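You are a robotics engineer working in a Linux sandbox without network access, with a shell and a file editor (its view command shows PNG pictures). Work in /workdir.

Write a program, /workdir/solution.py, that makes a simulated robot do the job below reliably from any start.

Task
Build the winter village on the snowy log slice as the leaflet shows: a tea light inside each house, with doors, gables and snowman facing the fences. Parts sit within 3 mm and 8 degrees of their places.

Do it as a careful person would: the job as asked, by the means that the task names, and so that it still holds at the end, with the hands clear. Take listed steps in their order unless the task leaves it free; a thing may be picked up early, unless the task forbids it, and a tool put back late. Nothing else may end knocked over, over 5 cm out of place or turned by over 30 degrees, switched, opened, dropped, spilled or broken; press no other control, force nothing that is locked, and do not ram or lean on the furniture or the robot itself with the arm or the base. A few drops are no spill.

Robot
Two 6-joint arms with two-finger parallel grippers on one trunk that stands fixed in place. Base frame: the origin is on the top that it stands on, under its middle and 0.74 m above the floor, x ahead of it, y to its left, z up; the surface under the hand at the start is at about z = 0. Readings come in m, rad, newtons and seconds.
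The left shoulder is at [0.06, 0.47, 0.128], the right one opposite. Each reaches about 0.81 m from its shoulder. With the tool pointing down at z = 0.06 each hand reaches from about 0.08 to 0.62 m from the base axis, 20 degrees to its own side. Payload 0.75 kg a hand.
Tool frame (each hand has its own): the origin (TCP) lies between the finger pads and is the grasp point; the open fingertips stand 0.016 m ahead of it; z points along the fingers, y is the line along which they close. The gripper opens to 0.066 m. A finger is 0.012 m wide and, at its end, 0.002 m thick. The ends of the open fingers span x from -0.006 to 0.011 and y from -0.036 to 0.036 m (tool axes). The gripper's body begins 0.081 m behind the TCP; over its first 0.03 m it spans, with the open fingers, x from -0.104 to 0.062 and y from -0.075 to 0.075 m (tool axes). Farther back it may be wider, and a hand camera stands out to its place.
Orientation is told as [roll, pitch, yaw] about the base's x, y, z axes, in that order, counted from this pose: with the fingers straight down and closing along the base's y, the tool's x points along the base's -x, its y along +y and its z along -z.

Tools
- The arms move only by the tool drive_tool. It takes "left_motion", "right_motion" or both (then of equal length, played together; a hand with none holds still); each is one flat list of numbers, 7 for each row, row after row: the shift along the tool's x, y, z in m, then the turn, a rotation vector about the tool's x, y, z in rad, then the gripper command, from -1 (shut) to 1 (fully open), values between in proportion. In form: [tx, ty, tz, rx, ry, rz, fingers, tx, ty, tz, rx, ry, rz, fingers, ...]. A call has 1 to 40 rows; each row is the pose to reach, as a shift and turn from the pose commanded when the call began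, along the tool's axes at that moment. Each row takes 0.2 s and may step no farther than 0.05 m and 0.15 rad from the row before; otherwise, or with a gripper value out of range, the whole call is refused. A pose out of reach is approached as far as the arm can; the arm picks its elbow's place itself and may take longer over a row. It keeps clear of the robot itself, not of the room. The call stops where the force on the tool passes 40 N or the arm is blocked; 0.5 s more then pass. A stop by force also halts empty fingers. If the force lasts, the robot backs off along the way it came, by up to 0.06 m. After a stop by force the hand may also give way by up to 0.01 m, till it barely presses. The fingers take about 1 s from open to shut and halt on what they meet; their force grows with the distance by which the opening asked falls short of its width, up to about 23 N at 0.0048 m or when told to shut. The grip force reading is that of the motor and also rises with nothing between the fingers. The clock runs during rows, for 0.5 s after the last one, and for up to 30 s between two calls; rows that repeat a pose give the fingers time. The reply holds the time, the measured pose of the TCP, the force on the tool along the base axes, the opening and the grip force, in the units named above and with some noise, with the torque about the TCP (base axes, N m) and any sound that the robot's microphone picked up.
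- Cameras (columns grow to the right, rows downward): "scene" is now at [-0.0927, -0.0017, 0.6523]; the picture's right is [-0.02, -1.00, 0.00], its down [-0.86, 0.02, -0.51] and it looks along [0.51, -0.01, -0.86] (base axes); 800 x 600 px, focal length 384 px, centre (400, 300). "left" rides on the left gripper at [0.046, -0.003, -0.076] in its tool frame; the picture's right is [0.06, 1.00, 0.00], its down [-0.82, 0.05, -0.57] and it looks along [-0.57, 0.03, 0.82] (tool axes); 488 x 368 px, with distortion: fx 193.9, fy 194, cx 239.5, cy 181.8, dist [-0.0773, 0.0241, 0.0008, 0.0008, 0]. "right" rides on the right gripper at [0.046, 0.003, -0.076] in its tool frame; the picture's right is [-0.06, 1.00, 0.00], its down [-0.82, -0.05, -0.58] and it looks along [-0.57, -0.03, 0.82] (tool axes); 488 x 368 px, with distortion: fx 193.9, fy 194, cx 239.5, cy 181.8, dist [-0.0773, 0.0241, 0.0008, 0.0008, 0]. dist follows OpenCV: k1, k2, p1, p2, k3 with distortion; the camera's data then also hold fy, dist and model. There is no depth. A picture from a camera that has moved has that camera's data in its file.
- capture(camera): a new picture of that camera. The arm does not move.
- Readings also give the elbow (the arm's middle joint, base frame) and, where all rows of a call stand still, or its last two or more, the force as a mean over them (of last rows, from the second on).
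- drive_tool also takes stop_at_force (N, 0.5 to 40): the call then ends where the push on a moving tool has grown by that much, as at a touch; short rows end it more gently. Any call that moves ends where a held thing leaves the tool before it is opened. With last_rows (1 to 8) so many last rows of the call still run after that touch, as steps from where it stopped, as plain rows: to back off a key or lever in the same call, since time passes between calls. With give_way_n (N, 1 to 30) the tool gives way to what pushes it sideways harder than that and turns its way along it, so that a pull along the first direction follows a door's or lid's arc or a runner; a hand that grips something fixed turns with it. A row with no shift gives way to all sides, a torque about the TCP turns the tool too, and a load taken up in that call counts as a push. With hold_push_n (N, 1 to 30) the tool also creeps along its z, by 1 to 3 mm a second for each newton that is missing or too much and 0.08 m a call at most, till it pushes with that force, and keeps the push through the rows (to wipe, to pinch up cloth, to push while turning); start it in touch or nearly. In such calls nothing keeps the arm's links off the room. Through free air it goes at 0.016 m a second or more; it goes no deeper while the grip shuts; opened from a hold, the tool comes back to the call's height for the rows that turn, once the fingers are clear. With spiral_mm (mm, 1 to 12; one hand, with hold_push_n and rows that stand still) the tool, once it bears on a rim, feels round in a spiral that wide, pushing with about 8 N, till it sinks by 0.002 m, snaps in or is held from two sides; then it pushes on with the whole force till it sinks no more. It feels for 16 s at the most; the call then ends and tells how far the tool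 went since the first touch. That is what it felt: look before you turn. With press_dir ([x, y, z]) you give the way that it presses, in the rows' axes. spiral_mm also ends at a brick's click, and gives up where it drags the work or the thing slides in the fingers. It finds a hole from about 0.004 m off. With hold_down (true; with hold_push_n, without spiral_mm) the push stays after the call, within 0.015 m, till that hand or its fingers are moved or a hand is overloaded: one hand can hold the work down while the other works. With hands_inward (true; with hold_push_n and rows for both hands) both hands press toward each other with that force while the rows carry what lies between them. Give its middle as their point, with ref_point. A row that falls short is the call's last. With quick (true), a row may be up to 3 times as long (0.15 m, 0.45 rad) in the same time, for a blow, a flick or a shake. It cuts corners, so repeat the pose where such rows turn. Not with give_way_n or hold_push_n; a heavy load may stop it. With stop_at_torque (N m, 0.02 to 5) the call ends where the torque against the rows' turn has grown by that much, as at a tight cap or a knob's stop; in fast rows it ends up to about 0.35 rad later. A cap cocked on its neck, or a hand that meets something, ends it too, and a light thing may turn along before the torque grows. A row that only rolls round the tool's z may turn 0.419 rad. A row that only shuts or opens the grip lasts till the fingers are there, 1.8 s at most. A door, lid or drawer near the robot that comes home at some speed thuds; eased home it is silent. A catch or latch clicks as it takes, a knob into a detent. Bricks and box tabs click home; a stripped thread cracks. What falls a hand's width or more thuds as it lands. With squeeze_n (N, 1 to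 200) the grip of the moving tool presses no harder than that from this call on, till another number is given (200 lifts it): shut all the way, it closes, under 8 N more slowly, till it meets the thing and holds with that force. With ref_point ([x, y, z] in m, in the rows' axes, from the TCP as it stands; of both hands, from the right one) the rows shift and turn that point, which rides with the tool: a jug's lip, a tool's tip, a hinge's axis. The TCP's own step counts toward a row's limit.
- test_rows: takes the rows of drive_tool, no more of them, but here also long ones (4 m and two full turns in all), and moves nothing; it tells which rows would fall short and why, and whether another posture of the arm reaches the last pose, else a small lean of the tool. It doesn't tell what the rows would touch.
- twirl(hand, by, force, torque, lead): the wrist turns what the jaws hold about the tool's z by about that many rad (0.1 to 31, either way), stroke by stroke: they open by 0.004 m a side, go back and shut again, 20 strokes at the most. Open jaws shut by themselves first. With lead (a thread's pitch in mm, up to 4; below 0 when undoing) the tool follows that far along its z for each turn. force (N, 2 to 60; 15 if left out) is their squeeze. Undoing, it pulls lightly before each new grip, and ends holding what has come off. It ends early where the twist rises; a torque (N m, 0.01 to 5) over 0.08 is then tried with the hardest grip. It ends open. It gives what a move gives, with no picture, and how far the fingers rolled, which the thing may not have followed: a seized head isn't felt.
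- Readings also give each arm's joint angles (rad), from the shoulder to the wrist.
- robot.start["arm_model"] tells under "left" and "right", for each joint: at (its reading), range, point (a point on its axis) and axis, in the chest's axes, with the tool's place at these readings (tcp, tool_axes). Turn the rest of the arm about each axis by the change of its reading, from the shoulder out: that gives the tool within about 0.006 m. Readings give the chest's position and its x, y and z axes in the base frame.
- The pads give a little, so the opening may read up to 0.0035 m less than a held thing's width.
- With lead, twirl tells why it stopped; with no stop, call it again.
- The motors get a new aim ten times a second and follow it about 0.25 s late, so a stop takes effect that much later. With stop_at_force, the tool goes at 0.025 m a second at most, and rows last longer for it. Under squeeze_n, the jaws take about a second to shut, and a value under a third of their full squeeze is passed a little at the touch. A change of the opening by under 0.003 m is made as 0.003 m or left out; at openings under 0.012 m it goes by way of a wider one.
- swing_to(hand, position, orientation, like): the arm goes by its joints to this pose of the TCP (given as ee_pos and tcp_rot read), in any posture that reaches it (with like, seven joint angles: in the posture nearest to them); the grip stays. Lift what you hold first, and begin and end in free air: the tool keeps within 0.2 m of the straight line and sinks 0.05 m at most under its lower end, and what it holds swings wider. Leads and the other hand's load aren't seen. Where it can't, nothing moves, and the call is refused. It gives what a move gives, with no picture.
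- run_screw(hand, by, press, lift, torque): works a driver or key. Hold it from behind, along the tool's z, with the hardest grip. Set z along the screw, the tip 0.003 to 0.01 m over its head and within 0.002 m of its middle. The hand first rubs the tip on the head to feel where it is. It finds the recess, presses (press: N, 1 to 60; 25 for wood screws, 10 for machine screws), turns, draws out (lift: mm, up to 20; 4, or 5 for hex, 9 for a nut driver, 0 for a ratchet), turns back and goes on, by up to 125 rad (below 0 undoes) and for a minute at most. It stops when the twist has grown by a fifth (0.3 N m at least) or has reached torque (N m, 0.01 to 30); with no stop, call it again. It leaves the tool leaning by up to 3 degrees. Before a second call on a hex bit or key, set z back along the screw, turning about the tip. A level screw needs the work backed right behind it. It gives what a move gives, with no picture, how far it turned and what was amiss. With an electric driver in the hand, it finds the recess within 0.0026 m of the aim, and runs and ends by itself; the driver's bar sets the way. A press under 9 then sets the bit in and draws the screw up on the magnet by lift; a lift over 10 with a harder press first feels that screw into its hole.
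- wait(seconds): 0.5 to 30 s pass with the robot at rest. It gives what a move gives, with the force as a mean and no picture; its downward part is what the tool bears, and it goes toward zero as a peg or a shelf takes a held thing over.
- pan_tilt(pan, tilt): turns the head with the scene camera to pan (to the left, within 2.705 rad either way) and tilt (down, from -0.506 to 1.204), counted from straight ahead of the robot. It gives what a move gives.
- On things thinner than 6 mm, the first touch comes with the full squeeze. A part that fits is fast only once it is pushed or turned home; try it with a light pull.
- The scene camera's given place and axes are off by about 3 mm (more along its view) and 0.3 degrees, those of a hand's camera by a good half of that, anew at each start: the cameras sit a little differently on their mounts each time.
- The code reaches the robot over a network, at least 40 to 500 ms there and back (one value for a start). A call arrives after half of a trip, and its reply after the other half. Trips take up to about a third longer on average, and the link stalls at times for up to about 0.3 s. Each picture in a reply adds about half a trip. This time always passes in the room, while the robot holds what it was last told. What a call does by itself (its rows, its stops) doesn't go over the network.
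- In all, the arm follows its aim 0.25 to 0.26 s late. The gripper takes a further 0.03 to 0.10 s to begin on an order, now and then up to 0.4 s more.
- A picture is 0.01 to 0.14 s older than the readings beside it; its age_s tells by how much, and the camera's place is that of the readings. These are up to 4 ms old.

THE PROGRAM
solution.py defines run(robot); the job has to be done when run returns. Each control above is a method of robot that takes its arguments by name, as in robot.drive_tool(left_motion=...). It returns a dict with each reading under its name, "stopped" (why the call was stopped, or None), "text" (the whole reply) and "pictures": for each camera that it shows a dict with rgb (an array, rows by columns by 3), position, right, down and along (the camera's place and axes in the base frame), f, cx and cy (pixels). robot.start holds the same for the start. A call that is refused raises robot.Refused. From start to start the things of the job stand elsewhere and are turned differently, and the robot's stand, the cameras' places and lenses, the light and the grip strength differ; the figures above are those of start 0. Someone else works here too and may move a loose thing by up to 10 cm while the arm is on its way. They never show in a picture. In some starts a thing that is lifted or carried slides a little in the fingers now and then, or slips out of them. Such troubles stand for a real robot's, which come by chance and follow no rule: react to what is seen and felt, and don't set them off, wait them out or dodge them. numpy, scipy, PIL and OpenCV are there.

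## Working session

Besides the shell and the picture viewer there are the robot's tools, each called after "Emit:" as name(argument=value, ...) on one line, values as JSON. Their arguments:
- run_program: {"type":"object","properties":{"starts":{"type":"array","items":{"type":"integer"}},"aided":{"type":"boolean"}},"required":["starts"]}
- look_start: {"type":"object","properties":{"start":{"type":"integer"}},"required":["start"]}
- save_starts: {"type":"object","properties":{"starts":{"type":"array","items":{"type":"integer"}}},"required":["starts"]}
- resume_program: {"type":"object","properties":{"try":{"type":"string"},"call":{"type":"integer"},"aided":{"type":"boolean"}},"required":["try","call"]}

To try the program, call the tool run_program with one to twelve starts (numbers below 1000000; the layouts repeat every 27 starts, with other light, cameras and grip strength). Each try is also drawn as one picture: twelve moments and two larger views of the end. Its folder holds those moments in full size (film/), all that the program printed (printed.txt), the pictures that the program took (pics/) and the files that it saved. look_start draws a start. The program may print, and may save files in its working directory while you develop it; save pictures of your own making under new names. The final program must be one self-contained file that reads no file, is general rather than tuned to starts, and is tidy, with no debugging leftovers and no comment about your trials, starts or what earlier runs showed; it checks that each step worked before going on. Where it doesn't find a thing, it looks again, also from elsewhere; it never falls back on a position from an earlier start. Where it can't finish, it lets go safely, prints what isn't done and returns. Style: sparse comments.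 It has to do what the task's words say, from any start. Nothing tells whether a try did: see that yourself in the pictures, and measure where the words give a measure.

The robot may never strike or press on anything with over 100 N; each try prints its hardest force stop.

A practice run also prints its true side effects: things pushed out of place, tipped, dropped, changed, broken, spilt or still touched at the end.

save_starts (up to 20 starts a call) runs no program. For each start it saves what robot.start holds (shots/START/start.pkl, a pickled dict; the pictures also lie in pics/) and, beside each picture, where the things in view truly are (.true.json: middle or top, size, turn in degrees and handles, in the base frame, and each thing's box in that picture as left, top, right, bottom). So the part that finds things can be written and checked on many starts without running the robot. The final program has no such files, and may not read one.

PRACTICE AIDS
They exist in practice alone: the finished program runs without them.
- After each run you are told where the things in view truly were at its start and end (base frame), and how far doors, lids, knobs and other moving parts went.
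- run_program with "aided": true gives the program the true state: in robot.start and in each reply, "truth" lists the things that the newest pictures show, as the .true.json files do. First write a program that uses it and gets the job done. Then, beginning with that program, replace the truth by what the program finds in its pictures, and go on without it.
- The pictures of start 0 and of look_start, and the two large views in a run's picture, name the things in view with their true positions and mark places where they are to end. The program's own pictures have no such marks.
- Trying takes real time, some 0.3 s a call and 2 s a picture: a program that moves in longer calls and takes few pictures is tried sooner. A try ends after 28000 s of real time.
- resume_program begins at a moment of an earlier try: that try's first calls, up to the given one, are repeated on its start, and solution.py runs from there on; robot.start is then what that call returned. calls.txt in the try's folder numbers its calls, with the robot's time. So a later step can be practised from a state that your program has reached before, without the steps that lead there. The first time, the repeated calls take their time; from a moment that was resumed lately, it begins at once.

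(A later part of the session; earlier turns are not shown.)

View /workdir/pics/ov.jpg

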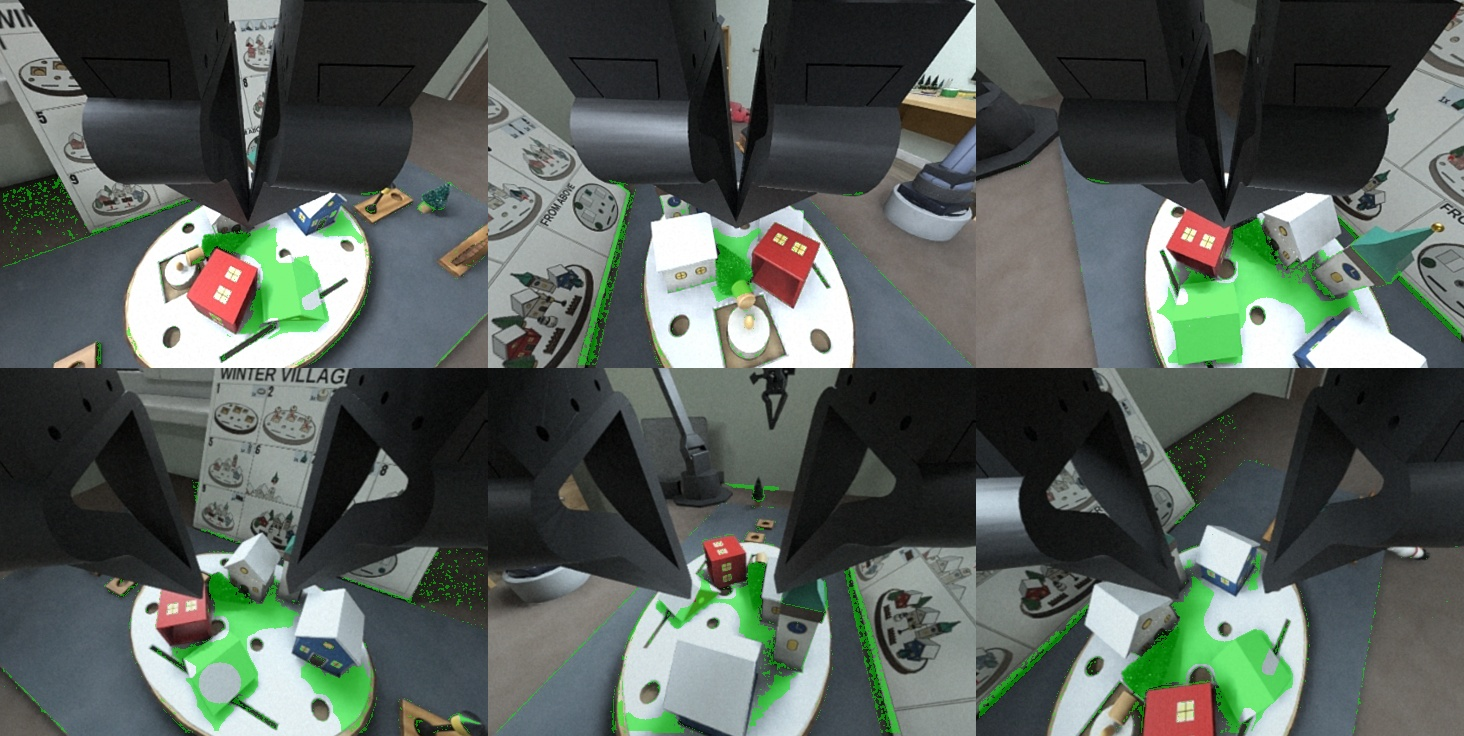

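```bash
cd /workdir && wc -l src/*.py && cat src/h_job.py
```

```text
   102 src/a_geom.py
   261 src/b_models.py
   419 src/c_vision.py
   221 src/d_arm.py
   137 src/e_space.py
   186 src/f_grasp.py
   216 src/g_scene.py
   403 src/h_job.py
  1945 total
# ---------------------------------------------------------------- the job

# Target (x, y on the hand's own side), distance, heading and pitch of the looks around.
TOUR = np.array([(330, 0, 270, -30, 10), (330, 20, 250, -110, 20), (320, 30, 240, 55, 0), (380, 340, 280, 90, 18),
                 (380, 320, 300, 0, 25), (370, 300, 290, -85, 28), (330, 320, 280, -175, 15), (170, 230, 260, -130, 10)])
HOVER, PECKS, PATIENCE, MOST_MOVES = 4, 9, 10, 250


class Job:
    def __init__(self, robot):
        self.robot, self.scene = robot, Scene()
        self.arms = [Arm(robot, 'left'), Arm(robot, 'right')]
        self.busy, self.head, self.surprises = None, None, []
        self.troubles, self.detours = Counter(), Counter()

    # Getting about

    def travel(self, arm, q, relief=None):
        relief = relief or self.scene.relief()
        if self.busy not in (None, arm):
            self.park(self.busy, relief)
        self.busy = arm
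        arm.follow(route(arm, q, relief))
        if arm.held:
            arm.held.T = arm.tool() @ arm.held.in_hand

    def park(self, arm, relief=None):
        self.travel(arm, arm.pointing_down(300, 430, 220), relief)
        self.busy = None

    # Looking

    def hand_view(self, arm):
        picture = self.robot.capture(camera=arm.name)['pictures'][arm.name]
        view = View(picture, arm.camera(), [apply(arm.tool(), both(FINGER.quads, arm.width))])
        if arm.tint is not None:
            view.classify(arm.tint)
        return view

    def far_view(self, arm):
        """A picture past what the hand holds."""
        view = self.hand_view(arm)
        if arm.held:
            view.block(apply(arm.held.T, arm.held.mesh.solid))
        return view

    def head_view(self):
        picture = self.robot.capture(camera='scene')['pictures']['scene']
        view = View(picture, camera_pose(picture) if self.head is None else self.head)
        view.classify(tint_of([view]))
        if self.head is None:
            self.scene.find_board(view)
            self.head = view.T
        self.scene.find_leaflet(view)
        return view

    def tour(self, arm, relief, vary):
        """Pictures from all around one side. The first tour also calibrates the arm."""
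        shots = []
        for x, y, distance, heading, pitch in TOUR + vary * RANDOM.standard_normal(TOUR.shape) * [50, 50, 15, 25, 6]:
            q = arm.joints(arm.looking([x, y * arm.side, 30], distance + np.arange(0, 121, 20), heading * DEG * arm.side, pitch * DEG))
            q = q[relief.passable(arm, q)]
            if len(q):
                self.travel(arm, q[0], relief)
                shots.append((arm.q, self.far_view(arm)))
        if arm.tint is None:
            self.calibrate(arm, shots)
        return [view for _, view in shots]

    def calibrate(self, arm, shots):
        """Finds the camera's cast and the arm's errors, roughly at first and then once more from there."""
        sightings = {}
        for rough in (4, 0):
            arm.tint = tint_of([view for _, view in shots])
            for q, view in shots:
                view.T, doubt = arm.camera(q), rough / (1 + len(sightings)) + .5
                view.classify(arm.tint)
                seen = align_camera(view, self.scene.fixtures(), spread(*[3 * doubt] * 3, *[doubt] * 3))
                sightings[view] = q, view.T, seen
                if rough or view is shots[-1][1]:
                    arm.calibrate(sightings.values())

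    def survey(self, vary):
        """Finds the parts anew from all around. If some don't show, looks closer at what is not accounted for."""
        scene = self.scene
        for arm in sorted(self.arms, key=lambda arm: arm is not self.busy):
            self.park(arm)
        views = [self.head_view()]
        scene.find_village(views)
        views, self.surprises, high = views + self.surprises, [], scene.relief().flooded()
        for arm in self.arms:
            views += self.tour(arm, high, vary)
            self.park(arm, high)
        scene.update(views)
        if scene.missing() and scene.heaps():
            for spot, side in itertools.product(scene.heaps(), (Z, unit(Z + Y), unit(Z - Y))):
                with suppress(Setback):
                    views.append(self.far_view(self.face(spot, side, high, views)))
            scene.update(views)

    def look_at(self, part, arm):
        """Corrects a part's pose by a new picture, which has to show it about where it was."""
        scene, view, lean = self.scene, self.hand_view(arm), .05 if part.upright else 2
        sigma = spread(2, 2, .4, lean, lean, 3)
        fits = [scene.refit(part, [view], sigma)]
        if fits[0][1] < .66:
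            starts = likely_poses(*part.body, view, shift(part.centre), spread(8, 8, 0, 4 * int(lean), 4 * int(lean), 15))
            fits += [scene.refit(part, [view], sigma, start=start) for start in starts]
        T, share, due = max(fits, key=lambda fit: fit[1] * min(1, fit[2] / fits[0][2]) + .1 * (fit is fits[0]))
        note('look', part.kind, offset(part.T, T, part.mesh.centre) / spread(1, 1, 1, 1, 1, 1), fits[0][1], share, due, view, [(part.mesh, T)], self.scene.bodies(part))
        if share < (.22 if part.faint else .33) and due > 8:
            scene.forget(part)
            self.surprises = [view]
            raise Setback(f'the {part.kind} is no longer where it was')
        part.T = T
        return view

    def face(self, spot, side, relief, views, *without):
        """Brings a hand's camera near a spot, to a new place as far to the given side as can be. Returns that arm."""
        distance, heading, pitch = np.mgrid[130:300:40, 0:360:20, -10:46:18].reshape(3, -1)
        faces, options = np.concatenate([apply(shift(-spot) @ T, m.solid) for m, T in self.scene.bodies(*without)]), []
        for arm in self.arms:
            q = arm.joints(arm.looking(spot, distance, heading * DEG, pitch * DEG))
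            q = q[relief.passable(arm, q)]
            if len(q):
                eyes = arm.camera(q)[:, :3, 3]
                score = unit(eyes - spot) @ side - norm(eyes - spot) / 500 - (cast(faces, eyes - spot)[0] < 1)
                score += .2 * (arm is self.busy) - .4 * sum(norm(eyes - view.T[:3, 3]) < 60 for view in views)
                options.append((score.max(), arm, q[score.argmax()]))
        if not options:
            raise Setback('no place to look from')
        _, arm, q = max(options, key=lambda option: option[0])
        self.travel(arm, q, relief)
        return arm

    def inspect(self, part, spot, side):
        """A close picture of a spot on a part."""
        scene = self.scene
        view = self.look_at(part, self.face(point(part.T, spot), part.T[:3, :3] @ side, scene.relief(), part.views, part))
        for body in scene.bodies(part)[:-3]:
            view.explain(*body)
        return view

    def orient(self, part):
        """Finds which way a house's door or the snowman's nose points, looking closely from more sides till it is plain."""
        if part.family == 'house':
            flip = shift(part.mesh.centre) @ turn(X, np.pi) @ shift(-part.mesh.centre)
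            turns = turn(Z, np.arange(4) * np.pi / 2)
            turns, spot, side, margin = np.r_[turns, flip @ turns], [-24, 0, 18], unit(.5 * Z - X), 250
        else:
            turns, spot, side, margin = turn(Z, np.arange(60) * 6 * DEG), [-12, 0, 42], unit(1.5 * Z - X), 25
        close = []
        for looks in range(6):
            scores = np.array([likeness(part.mesh, part.T @ T, close or part.views) for T in turns])
            best = turns[scores.argmax()]
            rivals = np.trace(inv(best) @ turns, axis1=1, axis2=2) < 3.7
            part.T, scores = part.T @ best, scores - scores.max()
            frontal = [view for view in close if unit(point(inv(part.T), view.T[:3, 3]))[0] < -.25]
            note('orient', part.kind, scores[rivals].max(), part.T, len(frontal))
            if frontal and scores[rivals].max() < -margin or looks == 5:
                break
            other = inv(best) @ turns[rivals][scores[rivals].argmax()] if frontal and looks in (2, 4) else np.eye(4)
            before, view = part.T, self.inspect(part, point(other, spot), other[:3, :3] @ side)
            close = [view] if differ(before, part.T, part) else close + [view]
        part.views, part.oriented = frontal or close, True
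        if part.family == 'snowman':
            part.T = self.scene.refit(part, part.views[-1:], SIGHTING, ())[0]

    def check_hold(self, arm, *expected):
        view, part, tool = self.hand_view(arm), arm.held, arm.tool()
        share = self.scene.fit_hold(part, view, tool, expected)
        if arm.width < 1 or part.oriented and (share < .22 or abs(arm.width - part.width) > 5):
            note('width', arm.width, part.width)
            part.oriented = False
            raise Setback(f'the {part.kind} is not in the fingers as it was')
        if part.family == 'snowman':
            part.T = self.scene.refit(part, [view], SIGHTING, ())[0]
        part.in_hand = rigid(inv(tool) @ part.T)
        return view

    def sight(self, view, index):
        """Fits the village, and the part that this step builds on, to a picture."""
        scene, under = self.scene, STEPS[index][2]
        share = scene.fit_village([view], SIGHTING)
        note('village', twist(scene.village) / spread(1, 1, 1, 1, 1, 1), share)
        if share < .35:
            raise Setback('the log slice is no longer where it was')
        if under is not None:
            base = scene.built[under]
            base.T, share, due = scene.refit(base, [view], spread(.4, .4, .2, .2, .2, .6), CLOSE[1:])
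            if share < .33 and due > 30:
                raise Setback(f'the {base.kind} is no longer in its place')

    def verify(self, index, part):
        """Counts a step as built if its part is seen to sit right; in doubt, from two more sides."""
        scene, sides = self.scene, [unit(Z - X + Y), unit(Z - X - Y)]
        if not part.oriented:
            self.orient(part)
        while True:
            for view in part.views:
                scene.register(view)
            if scene.seated(index, part, part.views):
                scene.built[index] = part
                return True
            if not sides:
                return False
            part.views.append(self.inspect(part, part.mesh.centre, sides.pop() @ part.T[:3, :3]))

    # Handling

    def pick(self, plan):
        """Takes a part, unless a close look calls for a new plan."""
        arm, part, planned = plan.arm, plan.part, plan.part.T
        arm.opening = max(plan.opening, 14)
        above = apply(part.T, part.mesh.corners)[:, 2].max() + 25 - (part.T @ plan.grasp)[2, 3]
        high, low = (arm.joints(backed(part.T @ plan.grasp, height)) for height in (max(above, APPROACH), APPROACH))
        self.travel(arm, high if self.scene.relief().passable(arm, high[None])[0] and abs(high - low).max() < .4 else low)
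        view = self.look_at(part, arm)
        if not differ(planned, part.T, part):
            arm.glide(backed(part.T @ plan.grasp, 20), 9)
            arm.settle(backed(part.T @ plan.grasp, 20), PAD, spread(1.5, 1.5, 5, 2, 2, 2), 2)
            view = self.look_at(part, arm)
        if differ(planned, part.T, part):
            part.views, part.oriented = [view], part.symmetry > 1
            return
        goal = part.T @ plan.grasp
        arm.glide(backed(goal, 2), 8)
        if norm(arm.settle(shift(.5 * Z) @ goal, PAD, spread(1, 1, 1.2, 1.5, 1.5, 1.5), 4)[:3]) > 4:
            raise Setback(f'the fingers do not get around the {part.kind}')
        arm.grip(0, squeeze_n=part.squeeze)
        missed = twist(inv(arm.tool() @ shift(PAD)) @ goal @ shift(PAD))
        note('grip', part.kind, missed / spread(1, 1, 1, 1, 1, 1), arm.width, plan.width)
        if not -6 < arm.width - plan.width < 3 or arm.width < 1:
            raise Setback(f'the fingers did not close on the {part.kind}')
        part.in_hand = shift(PAD) @ from_twist(missed * [1, 0, 1, 0, 1, 0]) @ shift(-PAD) @ inv(plan.grasp)
        arm.held, part.width, part.holds, part.views = part, arm.width, [part.in_hand], []
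        arm.glide(backed(arm.tool(), 25), 8)
        self.check_hold(arm)

    def let_go(self, arm, opening):
        part = arm.held
        part.T = arm.tool() @ part.in_hand
        arm.grip(max(opening, 14))
        arm.held = part.in_hand = None
        arm.glide(backed(arm.tool(), 15), 5)
        arm.glide(backed(arm.tool(), 30))

    def set_down(self, plan):
        arm, part = plan.arm, plan.part
        self.travel(arm, arm.joints(shift(25 * Z) @ plan.target @ inv(part.in_hand)))
        self.check_hold(arm)
        foot, goal = part.in_hand[:3, 3], shift(6 * Z) @ plan.target @ inv(part.in_hand)
        arm.glide(goal, 8)
        arm.settle(goal, foot, spread(3, 3, 2, 1, 1, 3), 2)
        arm.lower(foot, plan.target[2, 3], 10, 2.5)
        self.let_go(arm, plan.release)
        T = fitted(part.mesh, part.T, [self.hand_view(arm)], self.scene.bodies(part), self.scene.ground)[0]
        part.T = shift((self.scene.ground.height(T[:3, 3]) - apply(T, part.mesh.corners)[:, 2].min()) * Z) @ T
        part.views, part.oriented = [self.look_at(part, arm)], part.symmetry > 1

    def insert(self, plan, index):
        scene, arm, part = self.scene, plan.arm, plan.part
        spin, depth = inv(scene.seat(index)[0]) @ plan.target, scene.seat(index)[1]

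        def aim(height):
            return scene.seat(index)[0] @ spin @ shift((depth + height) * Z) @ inv(part.in_hand)

        def descend(height, tolerance):
            arm.glide(aim(height + 1.5), 8)
            arm.settle(aim(height), part.in_hand[:3, 3], tolerance, 3)

        self.travel(arm, arm.joints(aim(40 if part.family == 'house' else 25)))
        self.sight(self.check_hold(arm), index)
        if part.family == 'house':
            descend(17, spread(1.2, 1.2, 3, 1, 1, 1))
        force, shakes = (2.5, (.8, 1.1)) if part.squeeze < 10 else (3.2, (1, 1.7))
        for peck in range(PECKS):
            if differ(inv(plan.grasp), part.in_hand, part):
                return arm.follow([raised(arm, arm.q, 20)], 8)
            descend(HOVER, spread(1.5, 1.5, 1.5, .8, .8, .8 if part.symmetry < 24 else 3))
            holds = len(part.holds)
            self.sight(self.check_hold(arm), index)
            if len(part.holds) > holds:
                continue
            foot, aside = part.in_hand[:3, 3], shift(RANDOM.normal(0, .25 * min(peck, 3), 3) * [1, 1, 0])
            left = arm.settle(aside @ aim(-1), foot, spread(.65, .65, .65, 1.5, 1.5, .6 if part.symmetry < 24 else 3), 5, hovering=True)
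            arm.lower(foot, point(aim(0), foot)[2], depth, force, shakes)
            self.sight(self.check_hold(arm, scene.seat(index)[0] @ spin), index)
            off = inv(scene.seat(index)[0]) @ part.T
            note('PECK', part.kind, peck, left / spread(1, 1, 1, 1, 1, 1), point(aim(0), foot)[:2], depth, twist(off @ inv(spin)) / spread(1, 1, 1, 1, 1, 1))
            if off[2, 3] < np.clip(depth - 3.7, 1.3, 3.5 + peck) and tilt_of(off) < 6 * DEG:
                break
        else:
            raise Setback(f'the {part.kind} does not go in')
        self.let_go(arm, plan.release)
        part.views, part.oriented = [self.hand_view(arm)], part.symmetry > 1
        self.sight(part.views[0], index)
        if not self.verify(index, part):
            raise Setback(f'the {part.kind} does not sit in its place')
        arm.awkward.clear()

    # Deciding

    def plan(self, part, index):
        """The way to the part's seat or, where that is awkward, to a place from which it can be taken better."""
        relief, seats = self.scene.relief(part), self.scene.seats(index, part)
        plan = Plan(self.arms, part, seats, np.zeros(len(seats)), relief, 40, final=True)
        if plan.cost > 9 or not part.oriented:
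            places, later = resting_poses(self.arms, part, relief, self.scene.clutter)
            detour = Plan(self.arms, part, places, later + 2.5 * self.detours[index], relief, plan.cost if part.oriented and plan.arm else 70)
            plan = detour if detour.arm or not part.oriented else plan
        return plan

    def advance(self, index):
        """Takes the part for a step, or goes on with the one in hand."""
        kind = STEPS[index][0]
        parts = [arm.held for arm in self.arms if arm.held] or [p for p in self.scene.loose() if p.kind == kind]
        if not parts:
            raise Setback(f'the {kind} is not to be seen')
        for part in parts:
            if not part.oriented and (part.family == 'house' or part.T[2, 2] > .7) and part.in_hand is None:
                self.orient(part)
            near = part.in_hand is None and norm(part.T[:3, 3] - self.scene.seat(index)[0][:3, 3]) < 8
            if near and part.oriented and self.verify(index, part):
                return
        plan = min((self.plan(part, index) for part in parts), key=lambda plan: plan.cost if plan.arm else np.inf)
        if not plan.arm:
            if plan.part.in_hand is None:
                self.scene.forget(plan.part)
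            raise Setback(f'no way to bring the {kind} to its place')
        note('PLAN', index, kind, plan.cost, plan.final, plan.arm.name, plan.opening, plan.release, plan.part.T @ plan.grasp @ pose(POINTING_DOWN), plan.target @ plan.grasp @ pose(POINTING_DOWN))
        if not plan.arm.held:
            self.pick(plan)
        elif plan.final:
            self.insert(plan, index)
        else:
            self.detours[index] += 1
            plan.part.rested.append(plan.target)
            self.set_down(plan)

    def withdraw(self, arm):
        """Gets the hand clear after a setback."""
        arm.awkward.append(arm.q)
        with suppress(Setback):
            if not arm.held and arm.opening < 14:
                arm.grip(max(arm.width + 12, 14))
            up = raised(arm, arm.q, 50)
            arm.follow([up if self.scene.ground.passable(arm, up[None], 0)[0] and arm.tool()[2, 3] < 160 else arm.q], 10, rest=4)
        if arm.held and arm.width < 1:
            self.scene.forget(arm.held)
            arm.held = None

    def give_up(self):
        for arm in self.arms:
            with suppress(Setback):
                if arm.held:
                    arm.held.oriented, relief = False, self.scene.relief()
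                    plan = Plan(self.arms, arm.held, *resting_poses(self.arms, arm.held, relief, self.scene.clutter), relief, 200)
                    if plan.arm:
                        self.set_down(plan)
            with suppress(Setback):
                if arm.held:
                    corners = apply(arm.tool() @ arm.held.in_hand, arm.held.mesh.corners)
                    arm.glide(shift((1 - (corners[:, 2] - self.scene.relief().height(corners)).min()) * Z) @ arm.tool())
            with suppress(Setback):
                if arm.held:
                    self.let_go(arm, arm.width + 12)
                self.park(arm)

    def unbuilt(self):
        return [i for i in ORDER if i not in self.scene.built]

    def work(self):
        stale = True
        for _ in range(MOST_MOVES):
            index = (self.unbuilt() + [len(STEPS)])[0]
            try:
                if stale or not self.unbuilt():
                    self.survey(self.troubles[index] > 1)
                    stale = False
                    if not self.unbuilt():
                        return
                else:
                    self.advance(index)
            except Setback as setback:
                print('Setback:', setback)
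                stale = True
                self.troubles[index] += 1
                if self.busy:
                    self.withdraw(self.busy)
                if self.troubles[index] > PATIENCE:
                    break
        self.give_up()


ORDER = range(len(STEPS))


def run(robot):
    job = Job(robot)
    job.work()
    for index in job.unbuilt():
        print(f'Not done: the {STEPS[index][0]} ({STEPS[index][1]}).')
```

```bash
cd /workdir && cat src/g_scene.py
```

```text
# ---------------------------------------------------------------- what is known of the table

CLOSE, SIGHTING, CAMERA_ERROR = (4, 2.5, 1.3, .8), spread(1.5, 1.5, .7, .2, .2, .5), spread(9, 9, 9, 1, 1, 1)

# The leaflet's steps: the part, its recess, the step that it stands on, and the heights of the rim and of its seat.
STEPS = (
    *[('tea light', colour, None, -6, -10) for colour in ('red', 'white', 'blue')],
    *[(colour + ' house', colour, None, 0, -6) for colour in ('red', 'white', 'blue')],
    *[(colour + ' roof', colour, 3 + i, 46, 39.8) for i, colour in enumerate(('red', 'white', 'blue'))],
    ('tower', 'tower', None, 0, -10), ('spire', 'tower', 9, 90.5, 83),
    ('green fir', 'back', None, 0, -10), ('green fir', 'left', None, 0, -10), ('teal fir', 'right', None, 0, -10),
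    ('lamp', 'lamp', None, 0, -10), ('snowman', 'snowman', None, 0, -10),
    ('fence', 'left slot', None, 0, -10), ('fence', 'right slot', None, 0, -10),
)


def levelled(T):
    return shift([*T[:2, 3], BOARD_HEIGHT + SLICE_HEIGHT]) @ turn(Z, yaw_of(T))


class Scene:
    """The poses of the slice and of the parts, and which steps are built."""

    def __init__(self):
        self.village = BOARD_POSE @ shift([-2, 0, BOARD_HEIGHT + SLICE_HEIGHT])
        self.board, self.leaflet = BOARD_POSE, LEAFLET_POSE
        self.ground = Relief.of_room(self.board, self.village, self.leaflet)
        self.parts, self.built, self.clutter = [], {}, np.zeros((0, 3))

    def slice(self):
        return [(HOLES, self.village), (SLICE, self.village)]

    def fixtures(self):
        return self.slice() + [(BOARD_MESH, self.board), (TABLE_MESH, BOARD_POSE), (LEAFLET, self.leaflet)]

    def loose(self):
        return [p for p in self.parts if p not in self.built.values()]

    def missing(self):
        return list((Counter(step[0] for step in STEPS) - Counter(p.kind for p in self.parts)).elements())

    def heaps(self):
        """The middles of the densest patches of clutter."""
        crowd, heaps = cKDTree(self.clutter).query_ball_point(self.clutter, 16, return_length=True), []
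        while len(heaps) < 3 and crowd.max(initial=0) > 9:
            heaps.append(self.clutter[crowd.argmax()])
            crowd *= norm(self.clutter - heaps[-1]) > 90
        return heaps

    def bodies(self, *without):
        return [p.body for p in self.parts if p not in without] + [(SLICE, self.village), (BOARD_MESH, self.board), (LEAFLET, self.leaflet)]

    def relief(self, without=None):
        return self.ground.including([p.body for p in self.parts if p is not without and p.in_hand is None])

    def seat(self, index):
        """The pose in which a step's part is to end, and how far below the rim that is."""
        _, recess, under, rim, seat = STEPS[index]
        base = self.village @ shift([*RECESSES[recess][0], 0]) if under is None else self.built[under].T
        return base @ shift(seat * Z), rim - seat

    def seats(self, index, part):
        return self.seat(index)[0] @ turn(Z, np.arange(part.symmetry) * 2 * np.pi / part.symmetry)

    def forget(self, part):
        self.parts.remove(part)
        self.built = {i: p for i, p in self.built.items() if p is not part}
        self.built = {i: p for i, p in self.built.items() if STEPS[i][2] is None or STEPS[i][2] in self.built}

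    def move_village(self, T):
        for part in self.built.values():
            part.T = rigid(T @ inv(self.village) @ part.T)
        self.village = rigid(T)

    def fit_village(self, views, sigma, widths=CLOSE):
        """Fits the slice and what is built on it to the views. Returns the share of edges that they confirm."""
        def joined():
            return self.slice() + [p.body for p in self.built.values()]

        self.move_village(levelled(self.village))
        others = [p.body for p in self.loose()]
        self.move_village(refine(joined(), views, sigma, self.village, others, widths)[0] @ self.village)
        return np.divide(*agreement(joined(), views, others))

    def find_village(self, views):
        """Looks for the slice where it was, and else all around."""
        before, sigma = levelled(self.village), spread(4, 4, .05, .02, .02, 3)
        tried = [(self.fit_village(views, sigma), self.village)]
        if tried[0][0] < .5:
            best = climb(lambda v: evidence(SLICE, before @ from_twist(v), views), spread(60, 60, 0, 0, 0, 20), 8)
            for change in RANDOM.standard_normal((12, 6)) * spread(3, 3, 0, 0, 0, 5):
                self.move_village(before @ from_twist(best + change))
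                tried.append((self.fit_village(views, 2 * sigma, (7, *CLOSE)), self.village))
        share, T = max(tried, key=lambda t: t[0])
        note('find village', share, T)
        self.move_village(T if share > .35 else before)
        if share <= .35:
            raise Setback('the log slice is not to be seen')
        self.ground = Relief.of_room(self.board, self.village, self.leaflet)

    def find_board(self, view):
        """Finds the board with the slice on it. The first few mm that it seems off are put down to the camera."""
        given = view.T
        for doubt in range(1, 10):
            view.T = given
            self.find_leaflet(view)
            for scale in (doubt, 1):
                align_camera(view, self.fixtures(), scale * CAMERA_ERROR)
            if np.divide(*agreement(self.fixtures(), [view])) > .45:
                break
        else:
            raise Setback('the board with the log slice is not to be seen')
        off = twist(inv(self.board) @ given @ inv(view.T) @ self.board) * [1, 1, 0, 0, 0, 1]
        note('board', off, doubt)
        M = self.board @ from_twist(off - np.clip(off, -CAMERA_ERROR, CAMERA_ERROR)) @ inv(self.board)
        self.board, self.village, view.T = M @ self.board, M @ self.village, M @ view.T

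    def find_leaflet(self, view):
        """Its margins are brighter than the table beside them."""
        def brightness(y):
            margins = np.array([(0, side * y, height) for side in (-1, 1) for height in range(10, 100, 5)])
            at = view.index(view.pixels(apply(inv(view.T) @ places @ LEAFLET_LEAN, margins)))
            return np.log(view.grey[..., 1].ravel()[at] + 20).sum(1)

        places = LEAFLET_POSE @ shift(np.arange(-250, 251)[:, None] * Y)
        self.leaflet = places[sum(brightness(215 - d) - brightness(215 + d) for d in (3, 6, 9)).argmax()]

    def register(self, view):
        """Corrects a view's pose by the slice."""
        M = refine(self.slice(), [view], SIGHTING, self.village, [p.body for p in self.parts], CLOSE)[0]
        view.T = inv(M) @ view.T

    def refit(self, part, views, sigma, widths=CLOSE, start=None):
        """A part's pose as the views have it near the known one, the share of edges confirmed, and their length."""
        others, T = self.bodies(part), part.T if start is None else start
        T = refine([(part.mesh, T)], views, sigma, None, others, widths)[0] @ T
        if part.family == 'snowman' and part.oriented:
            T = refine([(part.mesh, T)], views, spread(.2, .2, .1, .1, .1, 8), T, others, CLOSE[1:])[0] @ T
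        found, due = agreement([(part.mesh, T)], views, others)
        return T, found / due, due

    def fit_hold(self, part, view, tool, expected=()):
        """Finds how a part sits in the fingers, where it may have slid down or swung. Returns the share of edges confirmed."""
        others, pads, taken = self.bodies(part), tool @ shift(PAD), tool @ part.holds[-1]
        least = .85 * agreement([(part.mesh, taken)], [view], others)[1]
        unchanged = any(view.resembles(last, apply(taken, part.mesh.solid)) for last in part.views)

        def fit(start, sigma, widths=CLOSE):
            T = refine([(part.mesh, start)], [view], sigma, pads, others, widths)[0] @ start
            found, due = agreement([(part.mesh, T)], [view], others)
            changes = np.array([twist(inv(pads) @ T @ inv(hold) @ shift(PAD)) for hold in part.holds])
            unlikely = norm(changes / spread(400, 50, 400, 200, 300, 200)) + (norm(changes[:, :3]) / 45) ** 2
            return found / max(due, least) - unlikely.min(), T

        share, part.T = fit(taken, spread(.7, .5, .5, .7, .7, 1), CLOSE[1:])
        starts = [*expected, *(tool @ hold for hold in part.holds[:-1])]
        starts += [backed(tool, -drop) @ part.holds[-1] for drop in (3, 6) if not unchanged]
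        fits = [fit(start, spread(1, .5, 1, .7, 1.5, 1), CLOSE[1:]) for start in starts]
        fits.append(fit(taken, spread(3, 1, 4, 3, 10, 3), (6, *CLOSE)))
        if max(share, *(f[0] for f in fits)) < (.3 if unchanged else .45):
            starts = likely_poses(part.mesh, taken, view, pads, spread(4, 1, 5, 4, 25, 5))
            swings = pads @ turn(Y, np.array([-20, -10, 10, 20]) * DEG) @ inv(pads) @ taken
            fits += [fit(start, spread(3, 1, 3, 3, 8, 3)) for start in (*starts, *swings)]
        slid_share, slid = max(fits, key=lambda f: f[0])
        note('hold', part.kind, twist(inv(pads) @ part.T @ inv(taken) @ pads) / spread(1, 1, 1, 1, 1, 1), share, twist(inv(pads) @ slid @ inv(taken) @ pads) / spread(1, 1, 1, 1, 1, 1), slid_share, 'same' if unchanged else 'new', view, [(part.mesh, slid if slid_share > share + (.14 if unchanged else .07) else part.T)], others)
        if slid_share > max(share + (.14 if unchanged else .07), .25):
            share, part.T = slid_share, slid
            part.holds.append(rigid(inv(tool) @ slid))
            note('SLID')
        part.views = [view]
        return max(share, .3 * unchanged)

    def seated(self, index, part, views):
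        """Whether the views show the part in this step's seat; a single one has to be plain. Its pose is corrected either way."""
        free, share, _ = self.refit(part, views, spread(1, 1, 3, 2.5, 2.5, 3))
        seat = part.T = max(self.seats(index, part), key=lambda T: np.trace(inv(T) @ free))
        snug, snug_share, _ = self.refit(part, views, spread(.3, .3, .2, .3, .3, 1), CLOSE[1:])
        part.T, single = free if share > snug_share + .08 else snug, len(views) == 1
        off = offset(seat, part.T, part.mesh.centre)
        proud = offset(seat, free if single else part.T, part.mesh.centre)[2]
        note('SEATED', part.kind, offset(seat, free, part.mesh.centre) / spread(1, 1, 1, 1, 1, 1), share, offset(seat, snug, part.mesh.centre) / spread(1, 1, 1, 1, 1, 1), snug_share, views[-1], [part.body], self.bodies(part))
        return (max(share, snug_share) > (.25 if part.faint else .38) + .1 * single and norm(off[:2]) < 3
                and proud < min(.55 * self.seat(index)[1] + .5, 3.7) and norm(off[3:5 + (part.symmetry < 24)]) < 4.5 * DEG)

    def update(self, views):
        """Keeps the parts that the views still show in their places, and searches for the others."""
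        self.find_village(views)
        for part in [p for p in self.parts if p.in_hand is None]:
            T, share, due = self.refit(part, views, spread(1, 1, .3, .3, .3, 2), (2, 1.3, .8))
            note('keep', part.kind, share, due)
            if due > 20 and share < .25:
                self.forget(part)
            elif part in self.loose():
                part.T = T
        for index, part in list(self.built.items()):
            uppermost = not any(STEPS[i][1] == STEPS[index][1] for i in self.built if i > index)
            if uppermost and part.doubts < 2 and not self.seated(index, part, views):
                part.doubts += 1
                del self.built[index]
        for view in views:
            view.reset()
            for body in self.slice()[:1] + self.bodies():
                view.explain(*body)
            table, leaflet = (view.cover(apply(T, mesh.quads)) for mesh, T in self.fixtures()[-2:])
            view.known[(~table | leaflet | view.cover(ARM_BASES.quads)).ravel()] = 255
            upon = np.concatenate([apply(T, mesh.quads) for mesh, T in self.slice()[:1] + [p.body for p in self.parts]])
            view.question(view.cover(apply(self.village, SLICE.quads[SLICE.material == SNOW])) & ~view.cover(upon, 1))
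        for kind, T in find(self.missing(), views, self.bodies(), self.ground):
            self.parts.append(Part(kind, T))
            note('found', kind, T)
        self.clutter = occupied(views, table_spots(self.ground, 6))
        note('clutter', len(self.clutter))
        for part in self.parts:
            part.views = [v for v in views if v.shows(part.centre[None])[0] and part.in_hand is None]
```

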